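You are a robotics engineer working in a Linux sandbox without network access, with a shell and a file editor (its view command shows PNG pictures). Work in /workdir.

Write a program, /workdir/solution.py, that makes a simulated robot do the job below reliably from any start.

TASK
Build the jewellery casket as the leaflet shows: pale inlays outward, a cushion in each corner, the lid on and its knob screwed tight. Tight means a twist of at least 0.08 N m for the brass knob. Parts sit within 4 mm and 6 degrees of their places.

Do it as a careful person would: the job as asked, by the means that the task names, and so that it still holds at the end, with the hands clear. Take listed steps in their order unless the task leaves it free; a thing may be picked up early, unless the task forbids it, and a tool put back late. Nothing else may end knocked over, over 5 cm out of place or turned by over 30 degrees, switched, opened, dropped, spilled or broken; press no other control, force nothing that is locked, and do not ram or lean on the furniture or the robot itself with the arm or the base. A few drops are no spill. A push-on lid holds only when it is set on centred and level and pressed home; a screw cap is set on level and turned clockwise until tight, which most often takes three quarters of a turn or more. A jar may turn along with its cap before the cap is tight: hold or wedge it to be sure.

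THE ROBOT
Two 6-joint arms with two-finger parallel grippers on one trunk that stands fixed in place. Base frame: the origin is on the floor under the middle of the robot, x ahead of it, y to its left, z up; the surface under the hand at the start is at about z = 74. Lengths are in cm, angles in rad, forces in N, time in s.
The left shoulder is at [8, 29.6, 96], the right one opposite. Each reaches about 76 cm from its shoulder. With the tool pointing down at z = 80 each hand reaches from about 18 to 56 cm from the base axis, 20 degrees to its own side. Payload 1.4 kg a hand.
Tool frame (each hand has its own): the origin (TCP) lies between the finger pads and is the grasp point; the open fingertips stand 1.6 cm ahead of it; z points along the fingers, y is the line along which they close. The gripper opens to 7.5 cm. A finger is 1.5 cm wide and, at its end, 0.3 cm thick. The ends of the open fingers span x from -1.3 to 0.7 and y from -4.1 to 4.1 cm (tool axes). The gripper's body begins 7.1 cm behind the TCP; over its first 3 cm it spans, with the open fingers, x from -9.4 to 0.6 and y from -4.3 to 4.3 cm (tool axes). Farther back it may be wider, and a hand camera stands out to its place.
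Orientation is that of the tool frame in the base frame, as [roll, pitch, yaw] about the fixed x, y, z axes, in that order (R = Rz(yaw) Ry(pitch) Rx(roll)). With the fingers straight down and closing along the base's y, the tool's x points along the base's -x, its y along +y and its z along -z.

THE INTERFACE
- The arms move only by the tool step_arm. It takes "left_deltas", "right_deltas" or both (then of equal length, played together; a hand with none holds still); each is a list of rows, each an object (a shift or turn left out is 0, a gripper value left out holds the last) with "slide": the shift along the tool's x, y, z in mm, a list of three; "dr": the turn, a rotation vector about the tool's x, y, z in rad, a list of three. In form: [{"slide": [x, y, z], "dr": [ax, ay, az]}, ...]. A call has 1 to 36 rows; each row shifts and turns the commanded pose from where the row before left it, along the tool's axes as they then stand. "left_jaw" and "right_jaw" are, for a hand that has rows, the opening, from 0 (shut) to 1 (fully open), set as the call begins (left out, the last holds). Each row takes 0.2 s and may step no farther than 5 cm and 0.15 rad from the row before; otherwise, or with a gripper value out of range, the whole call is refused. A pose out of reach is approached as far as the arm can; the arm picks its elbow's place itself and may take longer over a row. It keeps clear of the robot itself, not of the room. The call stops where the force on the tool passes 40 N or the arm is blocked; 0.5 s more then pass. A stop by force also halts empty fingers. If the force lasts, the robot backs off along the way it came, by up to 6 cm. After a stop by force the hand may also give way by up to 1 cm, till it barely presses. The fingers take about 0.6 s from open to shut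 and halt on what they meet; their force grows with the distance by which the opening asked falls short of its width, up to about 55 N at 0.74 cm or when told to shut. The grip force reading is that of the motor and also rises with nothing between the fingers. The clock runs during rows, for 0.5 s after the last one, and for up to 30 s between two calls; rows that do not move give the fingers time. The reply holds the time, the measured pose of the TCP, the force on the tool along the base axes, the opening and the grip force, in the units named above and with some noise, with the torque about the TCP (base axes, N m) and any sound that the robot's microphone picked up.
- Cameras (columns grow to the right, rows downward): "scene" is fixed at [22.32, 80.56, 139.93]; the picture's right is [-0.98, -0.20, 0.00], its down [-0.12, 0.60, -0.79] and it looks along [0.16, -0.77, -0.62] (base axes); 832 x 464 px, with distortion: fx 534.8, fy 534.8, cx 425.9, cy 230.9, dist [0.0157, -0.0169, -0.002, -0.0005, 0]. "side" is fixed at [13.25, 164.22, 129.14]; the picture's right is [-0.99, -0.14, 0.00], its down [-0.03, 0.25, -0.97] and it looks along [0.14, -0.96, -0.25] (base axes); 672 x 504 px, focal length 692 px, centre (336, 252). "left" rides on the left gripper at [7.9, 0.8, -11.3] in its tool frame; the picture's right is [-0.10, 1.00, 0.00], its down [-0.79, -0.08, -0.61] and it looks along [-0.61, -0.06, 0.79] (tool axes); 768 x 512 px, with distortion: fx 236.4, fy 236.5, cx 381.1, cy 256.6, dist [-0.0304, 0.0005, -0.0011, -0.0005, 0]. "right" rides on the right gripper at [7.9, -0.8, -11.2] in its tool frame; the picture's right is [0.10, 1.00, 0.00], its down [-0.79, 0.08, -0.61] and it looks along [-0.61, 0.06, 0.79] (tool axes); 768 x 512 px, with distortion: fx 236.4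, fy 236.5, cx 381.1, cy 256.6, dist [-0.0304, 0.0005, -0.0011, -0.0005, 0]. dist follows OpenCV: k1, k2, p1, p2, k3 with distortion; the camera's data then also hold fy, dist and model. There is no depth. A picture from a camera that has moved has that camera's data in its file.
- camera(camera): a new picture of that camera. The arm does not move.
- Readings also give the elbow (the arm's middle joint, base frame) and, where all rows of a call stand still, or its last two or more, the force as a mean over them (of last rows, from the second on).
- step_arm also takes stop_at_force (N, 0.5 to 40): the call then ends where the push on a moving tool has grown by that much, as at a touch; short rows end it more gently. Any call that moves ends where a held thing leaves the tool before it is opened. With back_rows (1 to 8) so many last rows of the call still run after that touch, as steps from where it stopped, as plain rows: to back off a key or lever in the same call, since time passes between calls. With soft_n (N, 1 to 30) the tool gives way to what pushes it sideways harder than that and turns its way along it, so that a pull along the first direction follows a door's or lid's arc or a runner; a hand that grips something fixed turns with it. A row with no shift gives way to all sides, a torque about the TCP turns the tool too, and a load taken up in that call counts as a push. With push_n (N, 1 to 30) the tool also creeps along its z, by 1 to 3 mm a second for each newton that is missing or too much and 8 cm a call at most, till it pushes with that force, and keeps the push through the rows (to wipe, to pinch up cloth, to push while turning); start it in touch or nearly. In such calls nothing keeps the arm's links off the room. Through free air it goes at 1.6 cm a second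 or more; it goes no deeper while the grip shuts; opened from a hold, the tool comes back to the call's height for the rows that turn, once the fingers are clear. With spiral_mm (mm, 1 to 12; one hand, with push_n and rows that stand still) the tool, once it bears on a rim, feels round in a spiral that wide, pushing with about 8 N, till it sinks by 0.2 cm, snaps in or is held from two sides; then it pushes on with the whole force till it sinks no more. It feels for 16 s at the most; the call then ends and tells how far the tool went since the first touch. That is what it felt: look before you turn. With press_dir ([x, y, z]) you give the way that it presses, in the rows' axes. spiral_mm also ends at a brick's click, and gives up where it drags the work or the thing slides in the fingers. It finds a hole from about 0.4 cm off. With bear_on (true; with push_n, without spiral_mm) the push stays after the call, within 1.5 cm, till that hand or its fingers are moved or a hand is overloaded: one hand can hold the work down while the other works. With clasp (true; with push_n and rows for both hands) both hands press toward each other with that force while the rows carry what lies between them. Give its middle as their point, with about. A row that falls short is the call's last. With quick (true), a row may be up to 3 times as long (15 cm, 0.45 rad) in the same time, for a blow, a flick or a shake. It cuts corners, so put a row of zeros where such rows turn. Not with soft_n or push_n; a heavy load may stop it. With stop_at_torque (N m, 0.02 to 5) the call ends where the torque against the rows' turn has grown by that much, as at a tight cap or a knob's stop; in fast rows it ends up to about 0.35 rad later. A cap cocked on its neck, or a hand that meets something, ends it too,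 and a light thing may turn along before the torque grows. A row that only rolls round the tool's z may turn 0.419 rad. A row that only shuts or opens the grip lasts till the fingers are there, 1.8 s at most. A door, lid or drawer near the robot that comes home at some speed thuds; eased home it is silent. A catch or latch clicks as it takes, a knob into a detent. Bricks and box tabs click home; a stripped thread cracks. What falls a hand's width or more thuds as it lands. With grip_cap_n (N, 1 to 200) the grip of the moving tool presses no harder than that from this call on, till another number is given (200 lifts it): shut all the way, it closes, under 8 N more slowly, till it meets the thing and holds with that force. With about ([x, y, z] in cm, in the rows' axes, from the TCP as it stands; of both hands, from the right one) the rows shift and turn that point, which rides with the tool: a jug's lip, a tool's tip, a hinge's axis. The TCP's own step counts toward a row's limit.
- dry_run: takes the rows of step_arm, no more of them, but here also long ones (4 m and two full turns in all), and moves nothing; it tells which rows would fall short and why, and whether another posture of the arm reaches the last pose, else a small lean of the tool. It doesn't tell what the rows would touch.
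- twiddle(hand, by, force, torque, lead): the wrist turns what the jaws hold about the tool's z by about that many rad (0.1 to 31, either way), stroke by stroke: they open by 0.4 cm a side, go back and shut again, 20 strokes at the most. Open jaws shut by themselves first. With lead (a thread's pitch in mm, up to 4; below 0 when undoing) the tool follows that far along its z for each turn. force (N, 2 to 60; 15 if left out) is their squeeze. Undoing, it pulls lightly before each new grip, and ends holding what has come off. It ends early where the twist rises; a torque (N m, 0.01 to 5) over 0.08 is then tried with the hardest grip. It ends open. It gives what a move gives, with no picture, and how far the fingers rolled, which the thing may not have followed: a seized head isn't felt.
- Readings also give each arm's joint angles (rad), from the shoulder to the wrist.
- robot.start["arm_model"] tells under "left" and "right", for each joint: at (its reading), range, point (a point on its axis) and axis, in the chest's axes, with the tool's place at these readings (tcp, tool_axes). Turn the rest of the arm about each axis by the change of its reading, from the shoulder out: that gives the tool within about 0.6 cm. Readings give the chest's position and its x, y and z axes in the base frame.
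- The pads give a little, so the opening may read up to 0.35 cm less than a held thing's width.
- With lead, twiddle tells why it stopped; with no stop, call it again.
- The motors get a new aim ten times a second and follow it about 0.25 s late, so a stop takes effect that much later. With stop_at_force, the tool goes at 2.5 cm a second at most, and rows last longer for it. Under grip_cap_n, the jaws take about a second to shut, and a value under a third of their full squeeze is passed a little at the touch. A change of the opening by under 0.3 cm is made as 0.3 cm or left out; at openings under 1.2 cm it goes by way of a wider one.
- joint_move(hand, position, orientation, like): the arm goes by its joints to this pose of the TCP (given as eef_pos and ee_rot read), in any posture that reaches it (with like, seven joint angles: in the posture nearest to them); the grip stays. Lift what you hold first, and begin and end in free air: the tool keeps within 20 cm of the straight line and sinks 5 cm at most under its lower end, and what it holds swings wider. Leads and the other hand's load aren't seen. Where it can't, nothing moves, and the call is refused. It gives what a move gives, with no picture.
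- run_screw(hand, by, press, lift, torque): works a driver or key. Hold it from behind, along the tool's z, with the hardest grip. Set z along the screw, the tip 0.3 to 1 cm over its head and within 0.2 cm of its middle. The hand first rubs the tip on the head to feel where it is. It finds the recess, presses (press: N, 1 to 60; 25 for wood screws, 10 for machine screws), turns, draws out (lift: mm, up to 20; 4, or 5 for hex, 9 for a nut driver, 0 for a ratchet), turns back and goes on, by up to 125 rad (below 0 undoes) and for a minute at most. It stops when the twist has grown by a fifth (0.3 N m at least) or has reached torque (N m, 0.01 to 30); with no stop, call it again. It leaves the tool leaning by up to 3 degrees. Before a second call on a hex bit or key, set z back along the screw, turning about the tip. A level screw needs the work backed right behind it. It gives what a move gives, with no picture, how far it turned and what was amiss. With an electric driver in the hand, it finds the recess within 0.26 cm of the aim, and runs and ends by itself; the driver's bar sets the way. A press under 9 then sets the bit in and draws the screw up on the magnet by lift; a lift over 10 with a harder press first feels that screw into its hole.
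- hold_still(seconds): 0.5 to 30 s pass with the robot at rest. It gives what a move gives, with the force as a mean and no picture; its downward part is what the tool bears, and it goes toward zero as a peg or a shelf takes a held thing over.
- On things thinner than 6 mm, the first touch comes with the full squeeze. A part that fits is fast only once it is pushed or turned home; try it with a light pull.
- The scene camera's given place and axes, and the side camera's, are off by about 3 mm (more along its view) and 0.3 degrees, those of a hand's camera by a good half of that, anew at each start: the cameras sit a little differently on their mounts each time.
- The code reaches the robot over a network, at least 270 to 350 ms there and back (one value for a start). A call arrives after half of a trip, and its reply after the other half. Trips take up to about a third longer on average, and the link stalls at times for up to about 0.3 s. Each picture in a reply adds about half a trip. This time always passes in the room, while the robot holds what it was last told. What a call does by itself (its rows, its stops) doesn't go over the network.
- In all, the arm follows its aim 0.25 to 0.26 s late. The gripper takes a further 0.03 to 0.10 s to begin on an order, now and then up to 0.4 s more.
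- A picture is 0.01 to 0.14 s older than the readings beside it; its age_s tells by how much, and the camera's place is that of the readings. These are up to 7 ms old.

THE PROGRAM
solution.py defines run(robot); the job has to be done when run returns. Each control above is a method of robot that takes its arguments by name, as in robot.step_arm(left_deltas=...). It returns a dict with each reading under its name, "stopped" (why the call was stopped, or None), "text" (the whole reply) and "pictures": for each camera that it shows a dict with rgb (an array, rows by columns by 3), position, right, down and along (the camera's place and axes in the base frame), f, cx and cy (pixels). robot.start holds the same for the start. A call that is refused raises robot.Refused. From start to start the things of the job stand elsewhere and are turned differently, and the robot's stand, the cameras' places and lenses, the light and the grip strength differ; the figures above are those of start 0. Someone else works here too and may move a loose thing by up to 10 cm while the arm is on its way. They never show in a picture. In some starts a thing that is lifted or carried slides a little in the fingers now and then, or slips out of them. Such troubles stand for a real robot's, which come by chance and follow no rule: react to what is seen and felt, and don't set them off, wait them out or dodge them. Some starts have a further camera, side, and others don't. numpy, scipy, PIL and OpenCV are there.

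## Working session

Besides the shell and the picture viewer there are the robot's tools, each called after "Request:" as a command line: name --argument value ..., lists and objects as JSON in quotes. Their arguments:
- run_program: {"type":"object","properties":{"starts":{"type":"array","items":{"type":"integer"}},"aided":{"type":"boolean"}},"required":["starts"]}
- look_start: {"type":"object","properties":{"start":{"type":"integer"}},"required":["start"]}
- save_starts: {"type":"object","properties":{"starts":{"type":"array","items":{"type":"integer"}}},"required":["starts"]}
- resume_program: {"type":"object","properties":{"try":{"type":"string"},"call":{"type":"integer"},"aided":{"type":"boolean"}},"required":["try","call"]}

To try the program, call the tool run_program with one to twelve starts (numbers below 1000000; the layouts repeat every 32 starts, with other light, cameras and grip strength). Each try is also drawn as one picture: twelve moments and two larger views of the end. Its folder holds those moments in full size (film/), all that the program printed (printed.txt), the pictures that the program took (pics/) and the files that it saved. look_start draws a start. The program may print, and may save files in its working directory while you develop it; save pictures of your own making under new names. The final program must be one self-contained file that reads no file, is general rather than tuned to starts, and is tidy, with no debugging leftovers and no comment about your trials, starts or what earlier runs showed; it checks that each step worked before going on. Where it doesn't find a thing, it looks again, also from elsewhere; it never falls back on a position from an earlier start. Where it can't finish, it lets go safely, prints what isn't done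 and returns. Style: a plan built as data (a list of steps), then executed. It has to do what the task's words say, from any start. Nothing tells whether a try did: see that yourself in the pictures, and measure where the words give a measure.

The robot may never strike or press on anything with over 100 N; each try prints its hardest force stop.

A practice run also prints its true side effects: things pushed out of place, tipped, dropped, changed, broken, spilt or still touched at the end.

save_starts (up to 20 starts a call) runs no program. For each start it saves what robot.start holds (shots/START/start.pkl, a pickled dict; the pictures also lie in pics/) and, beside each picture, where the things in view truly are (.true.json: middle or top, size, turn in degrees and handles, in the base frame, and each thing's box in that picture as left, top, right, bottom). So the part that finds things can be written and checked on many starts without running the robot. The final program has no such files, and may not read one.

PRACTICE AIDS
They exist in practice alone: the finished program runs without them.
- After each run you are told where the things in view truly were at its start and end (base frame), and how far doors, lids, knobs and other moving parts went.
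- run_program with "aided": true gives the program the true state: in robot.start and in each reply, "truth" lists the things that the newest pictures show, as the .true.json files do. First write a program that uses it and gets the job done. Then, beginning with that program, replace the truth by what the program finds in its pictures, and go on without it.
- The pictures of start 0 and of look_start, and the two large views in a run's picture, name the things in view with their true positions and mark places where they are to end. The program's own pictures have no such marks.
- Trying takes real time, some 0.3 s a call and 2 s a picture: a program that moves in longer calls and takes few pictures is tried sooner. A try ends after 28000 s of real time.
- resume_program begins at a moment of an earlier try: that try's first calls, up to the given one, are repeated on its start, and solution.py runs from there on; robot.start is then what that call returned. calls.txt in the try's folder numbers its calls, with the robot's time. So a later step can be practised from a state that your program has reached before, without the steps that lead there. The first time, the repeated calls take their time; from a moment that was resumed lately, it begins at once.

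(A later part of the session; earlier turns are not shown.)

```bash
cd /workdir; cat src/arm.py src/hand.py
```

```text
from geom import *

# ---------------------------------------------------------------- the arms

# How far each joint's command leads its reading while it turns up, and while it turns down (rad).
LEAD_UP = np.array([0.008, 0.023, 0.0135, 0.0115, 0.0115, 0.014])
LEAD_DOWN = np.array([-0.008, -0.031, -0.018, -0.012, -0.011, -0.014])
STIFFNESS = np.array([8000, 8000, 8000, 1000, 1000, 1000])
BACKLASH = np.array([0.0033, 0.001, 0.001, 0.001, 0.003, 0.0015])
PLAY = BACKLASH * (1, 0, 0, 0, 1, 1)
# The share of its lead at which a resting joint is about to turn; the heavy ones are not nudged.
BREAKAWAY = np.array([0.7, 0, 0, 1.05, 1.15, 0.85])


class Chain:
    """Closed-form kinematics of one arm: swing, shoulder, elbow, wrist pitch, wrist lean and roll."""

    def __init__(self, model, chest):
        points, axes = np.array(model['point']) + chest, np.array(model['axis'])
        tool = frame(np.array(model['tcp']) + chest, np.array(model['tool_axes']).T)
        wrist = points[5] + axes[5] * ((points[6] - points[5]) @ axes[5])
        self.base = np.r_[points[0, :2], points[1, 2]]
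        self.offset = np.linalg.norm((points[1] - points[0])[:2])
        self.links = np.linalg.norm(np.diff([points[1], points[3], points[4], wrist], axis=0), axis=1)
        self.wrist = apply(inv(tool), wrist)
        self.q0, self.at = self.inverse(tool), np.delete(model['at'], 2)
        self.sign = np.sign((self.joints(self.q0)[1] * np.delete(axes, 2, 0)).sum(1))
        span = np.delete(model['range'], 2, 0) - self.at[:, None]
        self.limits = np.sort(self.q0[:, None] + self.sign[:, None] * span, 1)

    def joints(self, q):
        """A point on each joint's axis, those axes, and the tool's pose."""
        swing, pitch = rz(q[0]), np.cumsum(q[1:4])
        steps = np.stack([self.links * np.sin(pitch), np.zeros(3), self.links * np.cos(pitch)], 1)
        points = self.base + np.cumsum(np.vstack([self.offset * X, steps]), 0) @ swing.T
        hand = swing @ ry(pitch[2] - np.pi)
        R = hand @ rx(q[4]) @ DOWN @ rz(q[5])
        return (np.vstack([self.base, points, points[3]]), np.array([Z, *[swing[:, 1]] * 3, hand[:, 0], R[:, 2]]),
                frame(points[3] - R @ self.wrist, R))

    def forward(self, q):
        return self.joints(q)[2]

    def jacobian(self, q, point=(0, 0, 0)):
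        points, axes, T = self.joints(q)
        return np.hstack([np.cross(axes, apply(T, point) - points), axes]).T

    def inverse(self, T):
        """Joints for a pose; beyond reach the elbow's angle comes out negative."""
        wrist = apply(T, self.wrist) - self.base
        swing = np.arctan2(wrist[1], wrist[0])
        M = rz(-swing) @ T[:3, :3]
        pitch, lean = np.arctan2(M[0, 2], M[2, 2]) % (2 * np.pi), np.arcsin(np.clip(M[1, 2], -1, 1))
        upper, fore, last = self.links
        out = np.hypot(*wrist[:2]) - self.offset - last * np.sin(pitch)
        up = wrist[2] - last * np.cos(pitch)
        bend = (out * out + up * up - upper ** 2 - fore ** 2) / (2 * upper * fore)
        elbow = np.arccos(max(bend, -1)) if bend <= 1 else -np.sqrt(2 * (bend - 1))
        shoulder = np.arctan2(out, up) - np.arctan2(fore * np.sin(elbow), upper + fore * np.cos(elbow))
        roll = heading((ry(pitch - np.pi) @ rx(lean) @ DOWN).T @ M)
        return np.array([swing, shoulder, elbow, pitch - shoulder - elbow, lean, roll])


class Calibration:
    """Learns from the hand's camera where the tool truly is for given joint readings."""

    # Joint offsets, tool shift, stand shift, backlash, sag, stand tilt, joint gains.
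    SIGMA = np.repeat([0.05, 1.0, 0.7, 0.001, 0.01, 0.005, 0.01], [6, 3, 3, 6, 5, 2, 6])
    WEIGHT = np.repeat([12., 250.], 3)
    TYPICAL = np.array([0, 0.8, 1.3, 1.0, 0, 0])

    def __init__(self, chain):
        self.chain, self.theta = chain, np.zeros(len(self.SIGMA))
        self.sights, self.latest = [], None

    def features(self, q, slack):
        J, T, pitch = self.chain.jacobian(q), self.chain.forward(q), np.sin(np.cumsum(q[1:4]))
        ahead, aside, _ = T[:3, 2] @ rz(q[0])
        sag = J[:, [1, 1, 2, 3, 4]] * (pitch[0], pitch[1], pitch[1], 0.3 * pitch[2] + 0.7 * ahead, aside)
        T = twisted(T, -J @ (slack * PLAY))
        return T, np.hstack([J, np.vstack([T[:3, :3], np.zeros((3, 3))]), np.eye(6)[:, :3], J * slack, sag,
                             np.eye(6)[:, 3:5], J * (q - self.TYPICAL)]) * self.SIGMA

    def tool(self, q, slack):
        T, F = self.features(q, slack)
        error = F @ self.theta
        if self.latest is not None:
            where, rest = self.latest
            distance, angle = apart(where, T)
            error = error + rest * np.exp(-(distance / 12) ** 2 - (angle / 0.5) ** 2)
        return twisted(T, error)

    def learn(self, q, slack, true):
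        T, F = self.features(q, slack)
        error = twist(T, true)
        self.sights = [s for s in self.sights if (np.array(apart(s[0], T)) > (1.0, 0.1)).any()]
        self.sights.append((T, F * self.WEIGHT[:, None], error * self.WEIGHT))
        A, y = np.vstack([s[1] for s in self.sights]), np.concatenate([s[2] for s in self.sights])
        self.theta = np.linalg.solve(A.T @ A + np.eye(A.shape[1]), A.T @ y)
        self.latest = T, error - F @ self.theta


class Arm:
    """One arm: keeps track of its command and moves the tool by its true pose."""

    def __init__(self, robot, side):
        self.robot, self.side = robot, side
        self.chain = Chain(robot.start['arm_model'][side], np.array(robot.start['chest position']))
        self.calibration = Calibration(self.chain)
        self.q, self.slack, self.weight = self.chain.q0, np.zeros(6), 0
        self.take(robot.start)
        self.command, self.astray = self.q, False

    def take(self, reply):
        """Reads a reply: the position is steady, the angles are not, so the two are blended."""
        side, self.reply = self.side, reply
        self.read = frame(reply[side + '_eef_pos'], Rotation.from_euler('xyz', reply[side + '_ee_rot']).as_matrix())
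        chain = self.chain
        q = chain.q0 + chain.sign * (np.delete(reply[side + '_joint angles'], 2) - chain.at)
        weight = np.repeat([1 / 0.006, 1 / 0.001], 3)
        A = np.vstack([chain.jacobian(q) * weight[:, None], np.eye(6) / 0.001])
        miss = np.r_[twist(chain.forward(q), self.read) * weight, np.zeros(6)]
        self.turn_to(q + np.linalg.lstsq(A, miss, rcond=None)[0])
        self.gap, self.squeeze = reply[side + '_finger_gap'], reply[side + '_finger_force']
        self.force = np.array(reply[side + '_contact_force'])

    def turn_to(self, q):
        self.q, self.slack = q, np.clip(self.slack + (q - self.q) / BACKLASH, -1, 1)

    @property
    def tool(self):
        return self.calibration.tool(self.q, self.slack)

    def joints_for(self, T, slack=None, rounds=4):
        """The joint readings at which the tool truly is at T."""
        slack, q = self.slack if slack is None else slack, self.chain.inverse(T)
        for _ in range(rounds):
            q = self.chain.inverse(self.chain.forward(q) @ inv(self.calibration.tool(q, slack)) @ T)
        return q

    def effort(self, q, point, force):
        """How far the command must be ahead for a point of the tool to push with that force."""
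        return force @ self.chain.jacobian(q, point)[:3] / STIFFNESS

    def lead(self, q, way):
        """How far the command must be ahead for each joint to turn that way; way 0 is at ease."""
        load = np.ones(6)
        load[1] = np.hypot(*(apply(self.chain.forward(q), self.chain.wrist) - self.chain.base)[:2]) / 45
        friction = load * ((LEAD_UP + LEAD_DOWN) + (LEAD_UP - LEAD_DOWN) * np.clip(way, -1, 1)) / 2
        return friction + self.effort(q, (0, 0, 2.5), self.weight * Z)

    def rows(self, commands, step=4.8, turn=0.145):
        """The rows that take the tool's command through joint commands."""
        rows, last = [], self.chain.forward(self.command)
        for q in commands:
            for T in between(last, self.chain.forward(q), step, turn):
                x = twist(np.eye(4), inv(last) @ T)
                rows.append({'slide': (10 * x[:3]).tolist(), 'dr': x[3:].tolist()})
                last = T
        return rows

    def permits(self, commands):
        """Whether the controller would play these commands in full."""
        rows = self.rows(commands[::-1 - len(commands) // 36][::-1], 400, 7)
        return 'fall short' not in self.robot.dry_run(**{self.side + '_deltas': rows})['text']

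    def send(self, commands, jaw=None, **options):
        """Plays joint commands; tells why they were cut short, if they were."""
        rows = self.rows(commands)
        if jaw is not None:
            options[self.side + '_jaw'] = float(np.clip(jaw / 7.5, 0, 1))
        for i in range(0, len(rows), 36):
            self.take(self.robot.step_arm(**{self.side + '_deltas': rows[i:i + 36]}, **options))
            if self.reply['stopped'] or 'out of reach' in self.reply['text']:
                self.command, self.astray = self.q, True
                return self.reply['stopped'] or 'out of reach'
        self.command = commands[-1]
        return None

    def rebase(self):
        """Makes the command known again; to be done in free air."""
        q = self.q + self.lead(self.q, 0)
        T = self.chain.forward(q)
        self.take(self.robot.joint_move(hand=self.side, position=T[:3, 3].tolist(),
                                        orientation=Rotation.from_matrix(T[:3, :3]).as_euler('xyz').tolist()))
        self.command, self.astray = q, False
from room import *

# ---------------------------------------------------------------- a hand that sees where it is

CAMERA_PLACE = np.array([7.9, 0.78, -11.22])


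class Trouble(Exception):
    """A step went wrong in a way that calls for a new look and another attempt."""


class Unreachable(Trouble):
    """A move was not begun, since the arm could not make it."""


class Hand(Arm):
    """An arm with its camera and what it holds (held, at grip in the tool frame)."""

    def __init__(self, robot, side, world):
        super().__init__(robot, side)
        self.world, self.held, self.grip = world, None, None
        self.sense, told = 1 if side == 'left' else -1, View(robot.start['pictures'][side]).told
        self.mount = frame(CAMERA_PLACE * (1, self.sense, 1), self.chain.forward(self.q)[:3, :3].T @ told[:3, :3])
        self.misreadings = []
        self.catch_up(told)

    def reaches(self, q, margin=0.04):
        limits = self.chain.limits
        return q[2] > 0.2 + 2 * margin and (q > limits[:, 0] + margin).all() and (q < limits[:, 1] - margin).all()

    def lowest(self, T):
        """Height of the lowest point of the hand and what it holds."""
        P = hand_corners(self.gap)
        if self.held:
            P = np.vstack([P, apply(self.grip, grid(*self.held.shape.bounds.T))])
        return apply(T, P)[:, 2].min()

    def raised(self, T, height=SAFE_Z):
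        """T lifted till all is above that height, and leant as far as it takes to stay within reach."""
        for _ in range(40):
            T = shifted(T, max(0, height - self.lowest(T)) * Z)
            q = self.joints_for(T)
            if q[2] > 0.33 and q[3] < self.chain.limits[3, 1] - 0.06:
                break
            T = twisted(T, np.r_[0, 0, 0, -0.02 * rz(q[0])[:, 1]])
        return T

    def commands(self, poses):
        """Joint commands that take the tool through true poses, leading every joint by its friction.

        Also gives the joints at the end, and the way that each turned last.
        """
        q, slack, way, commands = self.q, self.slack, np.zeros(6), []
        last = ([self.tool] + poses)[-2]
        if (np.array(apart(last, poses[-1])) > (0.5, 0.03)).any():
            poses = poses[:-1] + [twisted(last, twist(last, poses[-1]) * f) for f in (0.7, 0.92, 1)]
        for T in poses:
            new = self.joints_for(T, np.clip(slack + (self.joints_for(T, slack) - q) / BACKLASH, -1, 1))
            if not self.reaches(new, 0.01):
                raise Unreachable(f'the {self.side} arm cannot reach that far')
            slack, way = np.clip(slack + (new - q) / BACKLASH, -1, 1), np.clip(way + (new - q) / 0.002, -1, 1)
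            q = new
            commands.append(q + self.lead(q, way))
        if not self.permits(commands):
            raise Unreachable(f'the {self.side} arm would not be let there')
        return commands, q, way

    def follow(self, poses, free=True, **options):
        """Takes the tool through true poses; where it is free it must arrive, and is left at ease."""
        commands, q, way = self.commands(poses)
        self.play(commands + free * [commands[-1], q + self.lead(q, 0.5 * way)], **options)
        note('follow', self.side, len(poses), 'q err', ((self.q - q) * 1e3).round(), q=q, got=self.q, way=way, F=self.force)  # dev
        if free and np.abs(self.q - q).max() > 0.03:
            self.astray = True
            raise Trouble(f'the {self.side} arm did not arrive')

    def play(self, commands, **options):
        stopped = self.send(commands, **options)
        if stopped:
            raise Trouble(f'the {self.side} arm was stopped: {stopped}')

    def go(self, goal, step=1.5, **options):
        """Moves the tool along a straight line."""
        self.follow(between(self.tool, goal, step), **options)

    def route(self, goal, height=SAFE_Z):
        """Poses up, across above everything on the table, and down to the goal."""
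        here = self.tool
        A, B = self.raised(here, height), self.raised(goal, height)
        a, b = self.joints_for(A), self.joints_for(B)
        n = int(max(apart(A, B)[0] / 3, np.abs(b - a).max() / 0.11)) + 2
        across = [self.raised(self.calibration.tool(a + (b - a) * f, self.slack), height)
                  for f in np.interp(np.arange(1, n), (0, 1, n - 1, n), (0, 0.4 / n, 1 - 0.4 / n, 1))]
        for k, T in enumerate(across):
            while body_distance(across[k]) < min(2.5, max(body_distance(A), body_distance(B))):
                across[k] = self.raised(shifted(across[k], 0.3 * X), height)
        up = between(here, A, 1.2) if A[2, 3] > here[2, 3] else []
        down = between(B, goal, 1.2) if B[2, 3] > goal[2, 3] + 0.1 else []
        return [self.raised(T, 0) for T in up + across + [B] + down]

    def travel(self, goal, height=SAFE_Z, **options):
        self.follow(self.route(goal, height), **options)

    def rise(self, height=SAFE_Z):
        """Lifts the hand straight up, clear of everything."""
        poses = [self.raised(T, 0) for T in between(self.tool, self.raised(self.tool, height), 0.8)]
        self.follow(poses, free=False)
        if self.astray:
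            self.rebase()

    def catch_up(self, told):
        """Takes in a slip of the joints since the last reading, which the camera's told place shows."""
        T = told @ inv(self.mount)
        self.misreadings.append(T[:3, 3] - self.chain.forward(self.q)[:3, 3])
        usual = np.median(self.misreadings, 0)
        if len(self.misreadings) > 3 and np.linalg.norm(self.misreadings[-1] - usual) > 0.09:
            note('slipped', self.side, 10 * (self.misreadings[-1] - usual))  # dev
            self.turn_to(self.chain.inverse(shifted(T, -usual)))

    def look(self, learn=True):
        """Takes a picture and finds from the bench in it where the tool truly is."""
        world = self.world
        view = View(self.robot.camera(camera=self.side)['pictures'][self.side])
        self.catch_up(view.told)
        view.mask_gripper(self.mount, self.gap)
        guess = self.tool
        if self.held:
            self.held.T = guess @ self.grip
        firm = [b for b in world.bodies if b.firm]
        sights = len(self.calibration.sights)
        for rough in (False, True) if sights > 1 else (True,):
            view.T = guess @ self.mount
            if rough:
                aim_roughly(view, world.bodies)
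            sigma = [1, 1, 1, 0.1, 0.1, 0.1] if rough or sights < 4 else [0.4, 0.4, 0.4, 0.02, 0.02, 0.02]
            share, count = align(view, [view], world.bodies, firm, sigma, (24, 12, 6, 3, 2) if rough else (10, 5, 3, 2))
            view.sure = share > 0.5 and count > 60
            if view.sure:
                break
        if not view.sure:
            view.T = guess @ self.mount
        view.tool = view.T @ inv(self.mount)
        if self.held:
            self.held.T = view.tool @ self.grip
        if view.sure and learn:
            self.calibration.learn(self.q, self.slack, view.tool)
        note('look', self.side, round(share, 2), count, twist(guess, view.tool) * MM, view=view)  # dev
        return view

    def nudge(self, goal, rider=np.eye(4), within=0.03, length=0., landing=True):
        """Brings a frame that rides with the tool over the goal, by the joints that rub least.

        For a landing it aims so that the shoulder's swing will set the frame down on the goal.
        """
        light, misses = [0, 3, 4, 5], []
        weight = np.array([100, 100, 2, 50, 50, max(50, 100 * length)])
        for _ in range(12):
            J, miss = self.chain.jacobian(self.q, rider[:3, 3]), twist(self.tool @ rider, goal)
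            slope = landing * J[:2, 1] / J[2, 1]
            miss[:3], J[:2] = (*(miss[:2] - slope * miss[2]), 0), J[:2] - slope[:, None] * J[2]
            misses.append(max(np.hypot(*miss[:2]), 1.4 * length * abs(miss[5])))
            if misses[-1] < within:
                break
            if misses[-1] > 1.5:
                raise Trouble(f'the {self.side} hand does not come where it is sent')
            turn = np.zeros(6)
            turn[light] = np.linalg.lstsq(np.vstack([J[:, light] * weight[:, None], np.diag([500, 100, 100, 100])]),
                                          np.r_[miss * weight, np.zeros(4)], rcond=None)[0]
            way, ease = np.sign(turn), self.q + self.lead(self.q, 0)
            verge = way * (self.q + self.lead(self.q, way) - ease) * BREAKAWAY
            ahead = way * np.maximum(verge, way * (self.command - ease)) + 0.9 * turn + 0.5 * (way - self.slack) * PLAY
            self.play([np.where(np.abs(turn) > 0.0007, ease + ahead, np.where(BREAKAWAY > 0, self.command, ease))])
        note('nudged', np.array(misses) * 10)  # dev

    def land(self, depth):
        """Swings the shoulder alone, so far as takes the held thing down by that much."""
        ease = self.q + self.lead(self.q, 0)
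        swing = depth / -self.chain.jacobian(self.q, self.grip[:3, 3])[2, 1]
        commands = np.tile(ease + 0.6 * (self.command - ease), (5, 1))
        commands[:, 1] = self.q[1] + self.lead(self.q, 1)[1] + np.linspace(0, swing, 5)
        self.play(commands)

    def relax(self):
        """Takes all push off the joints."""
        self.play([self.q + self.lead(self.q, 0)])

    def set_jaw(self, opening, force=200):
        """Opens or shuts the fingers and waits till they are there."""
        self.play([self.command] * (7 if force < 200 else 4), jaw=opening, grip_cap_n=force)
        if self.gap > opening + 0.15 and self.squeeze < 0.6 * min(force, 40) or self.gap < opening - 0.3:
            self.play([self.command] * 6)
        note('jaw', opening, force, '->', self.gap, self.squeeze)  # dev

    def hold(self, body, grip):
        self.held, self.grip, self.weight = body, grip, 0.006 * body.shape.volume
        body.firm = False

    def let_go(self, opening):
        """Opens the fingers, with the arm at ease."""
        self.held.T = self.tool @ self.grip
        self.held, self.weight = None, 0
        self.relax()
        self.set_jaw(opening)
```

```bash
cd /workdir; cat src/see.py src/room.py src/devtools.py
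```

```text
import cv2
from kit import *

# ---------------------------------------------------------------- fitting the model to pictures

# Slices through a finger in the tool frame: z, least x, greatest x, inner y, outer y.
FINGER = np.array([(1.6, -0.5, 0.7, 0.0, 0.3), (0.0, -2.0, 0.8, 0.07, 0.87), (-2.0, -4.0, 0.85, 0.16, 1.66),
                   (-4.3, -8.5, 1.0, 0.26, 2.76), (-6.9, -9.2, 0.7, 0.3, 2.8)])


class View:
    """A picture, with the camera's pose as told and as fitted (T)."""

    def __init__(self, picture):
        self.rgb = np.asarray(picture['rgb'], np.uint8)
        self.h, self.w = self.rgb.shape[:2]
        self.f = np.array([picture['f'], picture.get('fy', picture['f'])])
        self.c = np.array([picture['cx'], picture['cy']])
        self.dist = np.array(picture.get('dist', np.zeros(5)), float)
        U, _, V = np.linalg.svd(np.stack([picture['right'], picture['down'], picture['along']], 1))
        self.told = self.T = frame(picture['position'], U @ V)
        self.mask = np.zeros((self.h, self.w), bool)

    def pixels(self, C):
        """Pixels of points given in the camera's frame."""
        xy = np.clip(C[..., :2] / np.maximum(C[..., 2:], 1e-3), -2.6, 2.6)
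        x, y = xy[..., 0], xy[..., 1]
        k1, k2, p1, p2, k3 = self.dist
        r = x * x + y * y
        g = 1 + r * (k1 + r * (k2 + r * k3))
        return np.stack([x * g + 2 * p1 * x * y + p2 * (r + 2 * x * x),
                         y * g + p1 * (r + 2 * y * y) + 2 * p2 * x * y], -1) * self.f + self.c

    def project(self, P):
        return self.pixels(apply(inv(self.T), P))

    def rays(self, uv):
        C = np.ones((len(uv), 3))
        C[:, :2] = (uv - self.c) / self.f
        for _ in range(4):
            C[:, :2] += (uv - self.pixels(C)) / self.f
        return C @ self.T[:3, :3].T

    def shows(self, P, margin=3):
        """Which points lie inside the picture and off the masked part."""
        C = apply(inv(self.T), P)
        uv = self.pixels(C)
        spread = np.linalg.norm(C[:, :2] / np.maximum(C[:, 2:], 1e-3) * self.f / (self.w, self.h), axis=1)
        ok = ((C[:, 2] > 2) & (spread < 0.9) & (uv > margin).all(1)
              & (uv < (self.w - 1 - margin, self.h - 1 - margin)).all(1))
        u, v = np.round(uv[ok]).astype(int).T
        ok[ok] = ~self.mask[v, u]
        return ok

    def sample(self, uv, image=None):
        uv, image = uv.astype(np.float32), self.rgb.astype(np.float32) if image is None else image
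        return cv2.remap(image, uv[..., 0], uv[..., 1], cv2.INTER_LINEAR, borderMode=cv2.BORDER_REPLICATE)

    def mask_out(self, solids):
        """Masks convex solids, each given by points in the camera's frame."""
        mask = self.mask.astype(np.uint8)
        for C in solids:
            cv2.fillConvexPoly(mask, cv2.convexHull(np.round(self.pixels(C)).astype(np.int32)), 1)
        self.mask = cv2.dilate(mask, np.ones((9, 9))) > 0

    def mask_gripper(self, mount, gap):
        """Masks the hand's own fingers and body; mount is the camera's pose in the tool frame."""
        solids = [grid((-9, 1.0), (-5, 5), (-7.5, -5.7)), grid((-8, 0.8), (-3.6, 3.6), (-13, -7))]
        for side in (-1, 1):
            rings = [grid(s[1:3], side * (gap / 2 + s[3:]), s[:1]) for s in FINGER]
            solids += [np.vstack(pair) for pair in zip(rings, rings[1:])]
        self.mask_out([apply(inv(mount), P) for P in solids])


def tone(colour):
    """Log brightness and red-green balance: what edges are told by."""
    level = np.log(colour + 12)
    return np.stack([level.mean(-1), 2.5 * (level[..., 1] - level[..., 0])], -1)


def outline(view, P):
    """Evenly spread points and directions along the outline that a convex skin has in a view."""
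    P = P[cv2.convexHull(view.project(P).astype(np.float32), returnPoints=False)[:, 0]]
    D = np.roll(P, -1, 0) - P
    ends = np.r_[0, np.cumsum(np.linalg.norm(D, axis=1))]
    at = np.interp(np.arange(0.15, ends[-1], 0.3), ends, np.arange(len(ends)))
    i = at.astype(int)
    return P[i] + (at - i)[:, None] * D[i], unit(D[i])


def visible_edges(view, bodies, wanted, room=2.0):
    """Edge points of the wanted bodies that show a clean step, with their normals and that step."""
    rounded = wanted[0].shape.skin is not None
    if rounded:
        P, D = outline(view, apply(wanted[0].T, wanted[0].shape.skin))
        bodies = [b for b in bodies if b is not wanted[0]]
    else:
        P = np.vstack([apply(b.T, b.shape.P) for b in wanted])
        D = np.vstack([b.shape.D @ b.T[:3, :3].T for b in wanted])
    eye = view.T[:3, 3]
    i = np.flatnonzero(view.shows(P))
    rays = P[i] - eye
    i = i[cast(bodies, eye, rays)[0] > 1 - (0.3 if rounded else 0.03) / np.linalg.norm(rays, axis=1)]
    uv = view.project(P[i])
    normal = unit(view.project(P[i] + 0.01 * D[i]) - uv)[:, ::-1] * (1, -1)
    probes = uv[:, None] + np.array([-room, -0.25, 0.25, room])[:, None] * normal[:, None]
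    _, mat, _, N = cast(bodies, eye, view.rays(probes.reshape(-1, 2)))
    mat, N = mat.reshape(-1, 4), N.reshape(-1, 4, 3)
    if rounded:
        mat[:, :2], N[:, :2] = wanted[0].shape.mat[0], 0.5 * Z
    even = ((mat[:, ::2] == mat[:, 1::2]) & (np.abs(N[:, ::2] - N[:, 1::2]).sum(2) < 0.3)).all(1)
    shade = tone(COLOURS[mat[:, 1:3]] * (0.55 + 0.45 * N[:, 1:3, 2:].clip(-0.5, 1)))
    step = shade[:, 1] - shade[:, 0]
    ok = even & (np.linalg.norm(step, axis=1) > 0.2) & ((mat != UNKNOWN).all(1) | (not wanted[0].firm))
    return P[i][ok], normal[ok], step[ok]


def find_edges(view, P, normal, step, reach):
    """Searches along each normal for the expected step; gives its pixel and a weight."""
    def profile(at, offsets):
        line = at[:, None] + offsets[:, None] * normal[:, None]
        return sum(view.sample(line + a * normal[:, None, ::-1] * (-1, 1), rgb) for a in (-1.2, 0, 1.2)) / 3

    if not len(P):
        return np.zeros((0, 2)), np.zeros(0)
    rgb = view.rgb.astype(np.float32)
    pitch, k = (0.5, 3) if reach < 9 else (1.0, 2)
    n = round(reach / pitch) + k + 1
    offsets, at = np.arange(-n, n + 1) * pitch, view.project(P)
    tones = tone(profile(at, offsets))
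    rise, e = tones[:, 2 * k:] - tones[:, :-2 * k], unit(step)[:, None]
    score = (rise * e).sum(2) - 0.4 * np.abs(rise[..., 0] * e[..., 1] - rise[..., 1] * e[..., 0])
    offsets, peak = offsets[k:-k], np.zeros(score.shape, bool)
    peak[:, 1:-1] = (score[:, 1:-1] >= score[:, :-2]) & (score[:, 1:-1] > score[:, 2:])
    worth = np.minimum(score / np.linalg.norm(step, axis=1)[:, None], 1) * np.exp(-0.5 * (offsets / reach) ** 2)
    worth = np.where(peak & (score > 0.12), worth, 0)
    at, worth = at + offsets[worth.argmax(1), None] * normal, worth.max(1)
    near = np.arange(-5, 6) * 0.5
    for _ in range(2 if reach < 9 else 0):
        c = profile(at, near)
        w = np.maximum((np.diff(c, axis=1) * (c[:, 8] - c[:, 2])[:, None]).sum(2), 0) ** 2 * np.hanning(12)[1:-1]
        at = at + ((w * (near[1:] - 0.25)).sum(1) / (w.sum(1) + 1e-9))[:, None] * normal
    return at, np.where(worth > 0.2, np.minimum(1.5 * worth, 1), 0)


def align(thing, views, bodies, wanted, sigma, reaches, prior=None):
    """Moves thing (a view, or the one wanted body) till the wanted edges lie on those in the views.

    sigma is how far it may be from the prior along and about its own axes, as six numbers or as a
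    root of their covariance. Gives the share of edge points that match, and how many do.
    """
    prior = thing.T if prior is None else prior
    root = np.linalg.inv(np.diag(sigma) if np.ndim(sigma) == 1 else sigma)

    def misses(T):
        out = []
        for view, (P, normal, at) in zip(views, found):
            to_camera = inv(T) if thing is view else inv(view.T) @ T @ inv(start)
            out.append(((view.pixels(apply(to_camera, P)) - at) * normal).sum(1))
        return np.concatenate(out)

    for reach in reaches:
        start, found, weight = thing.T, [], []
        for view in views:
            P, normal, step = visible_edges(view, bodies, wanted)
            at, w = find_edges(view, P, normal, step, reach)
            found.append((P, normal, at))
            weight.append(w)
        weight = np.concatenate([[], *weight])
        if weight.sum() < 4:
            return 0., 0
        for scale in (reach / 2, reach / 3, reach / 5, max(reach / 8, 0.4)):
            r = misses(thing.T)
            J = np.stack([(misses(moved(thing.T, 1e-4 * d)) - r) / 1e-4 for d in np.eye(6)], 1)
            w = weight / (1 + (r / scale) ** 2) ** 2 / max(scale, 0.7) ** 2
            off = twist(np.eye(4), inv(prior) @ thing.T)
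            thing.T = moved(thing.T, -np.linalg.solve(J.T @ (J * w[:, None]) + root.T @ root,
                                                      J.T @ (w * r) + root.T @ root @ off))
    matched = (np.abs(misses(thing.T)) < 1) & (weight > 0)
    return matched.mean(), matched.sum()


def agreement(body, views, bodies, shifts=np.zeros((1, 3))):
    """For each shift, how many more of a body's edge points the views bear out than not; and how many they show."""
    total, count = np.zeros(len(shifts)), 0
    for view in views:
        P, normal, step = visible_edges(view, bodies, [body], 1.5)
        if len(P):
            line = view.project(P + shifts[:, None])[:, :, None] + np.array([-2, -1, 1, 2])[:, None] * normal[:, None]
            tones = tone(view.sample(line.reshape(len(shifts), -1, 2))).reshape(len(shifts), -1, 4, 2)
            rise = ((tones[:, :, 2:] - tones[:, :, :2]) * unit(step)[:, None]).sum(3).max(2)
            total += (np.clip(rise / (0.6 * np.linalg.norm(step, axis=1).clip(0, 0.6)), -0.3, 1) - 0.45).sum(1)
            count += len(P)
    return total, count


def merit(body, views, bodies):
    """About 0.3 for a body that is where the views show it, and below zero for one that is not."""
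    score, count = agreement(body, views, bodies)
    return score[0] / (count + 20)


def felt_and_velvet(view):
    """How green and how red each pixel is, each from 0 to 1."""
    r, g, b = np.moveaxis(np.log(cv2.GaussianBlur(view.rgb.astype(np.float32), (0, 0), 1.2) + 6), -1, 0)
    return np.dstack([np.minimum(g - r + 0.03, g - b - 0.05) / 0.08, (r - 2 * g + b - 0.5) / 0.2]).clip(0, 1)


def aim_roughly(view, bodies, span=0.14):
    """Turns the camera till felt and velvet lie where the picture has them."""
    uv = grid(np.arange(4, view.w, 9), np.arange(4, view.h, 9))
    rays = view.rays(uv[~view.mask[uv[:, 1], uv[:, 0]]].astype(float))
    length, mat, _, _ = cast(bodies, view.T[:3, 3], rays)
    known = (mat != UNKNOWN) & (length < 90)
    if known.sum() < 50:
        return
    P = (view.T[:3, 3] + length[:, None] * rays)[known]
    want = np.stack([np.where(mat[known] == FELT, 1, -1), np.where(mat[known] == VELVET, 2, -1)], 1)
    maps = np.dstack([cv2.GaussianBlur(felt_and_velvet(view), (0, 0), 3), np.ones((view.h, view.w))])
    maps[view.mask] = 0
    maps = np.pad(maps[1:-1, 1:-1], ((1, 1), (1, 1), (0, 0))).astype(np.float32)

    def score(T):
        m = view.sample(view.pixels(apply(inv(T), P))[None], maps)[0]
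        return ((2 * m[:, :2] - m[:, 2:]) * want).sum() / max(m[:, 2].sum(), 0.7 * len(P))

    for step, n in ((span / 3, 3), (span / 7, 1), (span / 14, 1)):
        turns = grid(*[np.arange(-n, n + 1) * step] * 3)
        view.T = max((moved(view.T, np.r_[0, 0, 0, turn]) for turn in turns), key=score)
from find import *
from arm import *

# ---------------------------------------------------------------- room for the hand

SAFE_Z = 83.3
# The gripper's plate, its body, the camera and the camera's bracket, in the tool frame.
HOUSING = np.array([box((-9.4, 0.8), 5, (-10.1, -5.7))[:2], box((-8.4, 0.8), 4, (-20, -10))[:2],
                    box((5.7, 10.1), 3, (-13.5, -9.1))[:2], box((0, 8), 2, (-13, -10.5))[:2]])
# The points of the hand that the controller keeps away from the robot's own body.
GUARDED = np.array([(9.4, 0, -11.3), (7.9, 0, -15), (-8.6, 0, -11), *grid((-9.4, 0), (-5.2, 5.2), (-4.3,)),
                    *grid((0,), (-3.5, 3.5), (1.5,))])


def hand_corners(gap):
    """The outermost points of the hand, in the tool frame."""
    fingers = [grid(s[1:3], side * (gap / 2 + s[3:]), s[:1]) for s in FINGER for side in (-1, 1)]
    return np.vstack(fingers + [grid(*bounds.T) for bounds in HOUSING])


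def outside(excess):
    """Signed distance from a box, given how far points lie beyond it along each axis."""
    return np.linalg.norm(np.maximum(excess, 0), axis=-1) + np.minimum(excess.max(-1), 0)


def hand_distance(P, shut, wide):
    """How far points in the tool frame are from the hand while its gap goes from shut to wide."""
    x, y, z = P[:, 0], np.abs(P[:, 1]), P[:, 2]
    least, most, inner, outer = (np.interp(-z, -FINGER[:, 0], column) for column in FINGER.T[1:])
    excess = np.stack([np.maximum(0.7 * (least - x), x - most), np.maximum(z - FINGER[0, 0], FINGER[-1, 0] - z),
                       np.maximum(shut / 2 + inner - y, y - wide / 2 - outer)], 1)
    housing = np.maximum(HOUSING[:, :1] - P, P - HOUSING[:, 1:])
    return np.minimum(outside(excess), 0.6 * outside(housing).min(0))


def body_distance(T):
    """About how far a hand at T is from being held back by the platform or an arm's foot."""
    x, y, z = apply(T, GUARDED).T
    return min(outside(np.c_[x - 17.1, np.abs(y) - 46, z - 86.2]).min(),
               outside(np.c_[np.hypot(x - 6, np.abs(y) - 30) - 6.7, z - 103]).min())


class World:
    """What is known of the bench and of the things on it."""

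    def __init__(self, S):
        self.S, self.bodies = S, [*kit_as_laid_out(S), Body('platform', PLATFORM, np.eye(4))]

    def loose(self, name):
        return [b for b in self.bodies if b.name == name and b.seat is None]

    def fitted(self, name):
        return [b for b in self.bodies if b.name == name and b.seat is not None]

    def cloud(self, about, without=(), within=17):
        """Points on whatever stands near a place."""
        P = np.vstack([apply(b.T, b.shape.P) for b in self.bodies if b not in without])
        return P[(np.linalg.norm(P[:, :2] - about[:2], axis=1) < within) & (P[:, 2] > TABLE_Z + 0.5)]

    def room(self, T, shut, wide, cloud):
        """The least distance of the hand from things as it comes straight down to T, and from the ground."""
        corners = apply(T, hand_corners(wide))
        cloud = cloud[cloud[:, 2] > corners[:, 2].min() - 1.2]
        P = np.vstack([apply(inv(T), cloud[cloud[:, 2] - lift > corners[:, 2].min() - 1.2] - lift * Z)
                       for lift in (0, 1.2, 2.4, 3.6, 5)])
        return hand_distance(P, shut, wide).min(initial=1.2), (corners[:, 2] - ground(self.S, corners)).min()
"""Development only: logging. Lines that end in '# dev' are stripped by build.py."""
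import numpy as np, pickle, time, zlib
np.set_printoptions(precision=2,suppress=True,linewidth=200)
MM=np.array([10,10,10,57.3,57.3,57.3])
NOTES=[]; STATE=dict(calls=0,shots=0,quiet=False)
def note(*a,**k):
    if 'view' in k:
        v=k.pop('view'); k['T']=v.T.copy(); k['mask']=zlib.compress(np.packbits(v.mask).tobytes()); k['shot']=STATE['shots']; v.call=STATE['calls']
    if 'body' in k:
        b=k.pop('body'); k['name']=b.name; k['pose']=b.T.copy(); k['of_shot']=STATE['shots']
    NOTES.append((STATE['calls'],a,k))
    if not STATE['quiet']:
        with open('notes.txt','a') as f: print(f"[{STATE['calls']}]",*[round(float(x),3) if isinstance(x,(float,np.floating)) else x for x in a],file=f)
class Spy:
    def __init__(s,robot): s._r=robot; s.start=robot.start; s.Refused=robot.Refused; s.log=[]
    def __getattr__(s,n):
        if n.startswith('__'): raise AttributeError(n)
        f=getattr(s._r,n)
        def g(**k):
            STATE['calls']+=1; STATE['shots']+=n=='camera'; r=f(**k); s.log.append((n,k,{a:b for a,b in r.items() if a!='pictures'}))
            t=[l for l in r['text'].split('\n') if not l.startswith(('time_s','left_','right_','chest','left joints','right joints'))]
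            if n not in('camera','dry_run') and t or 'short' in r['text']: note('TEXT',t)
            return r
        return g
    def save(s): pickle.dump(dict(log=s.log,start=s.start,notes=NOTES),open('log.pkl','wb'))
class _P(pickle.Pickler):
    def persistent_id(s,o):
        if isinstance(o,Spy): return 'robot'
        if type(o).__name__=='Shape':
            import kit; return [n for n,v in vars(kit).items() if v is o][0]
        if type(o).__name__=='View': return 'view'
def checkpoint(job,label=''):
    note('CHECKPOINT',label)
    with open(f"ck{STATE['calls']:04d}.pkl",'wb') as f: _P(f).dump(job.__dict__)
def restore(job,robot):
    import kit,json
    if robot.start['time_s']<1: return False
    path=json.load(open('/workdir/resume.json'))['file']
    class U(pickle.Unpickler):
        def persistent_load(s,n): return robot if n=='robot' else None if n=='view' else getattr(kit,n)
    job.__dict__.update(U(open(path,'rb')).load()); STATE['calls']=int(path[-8:-4])
    return True
```

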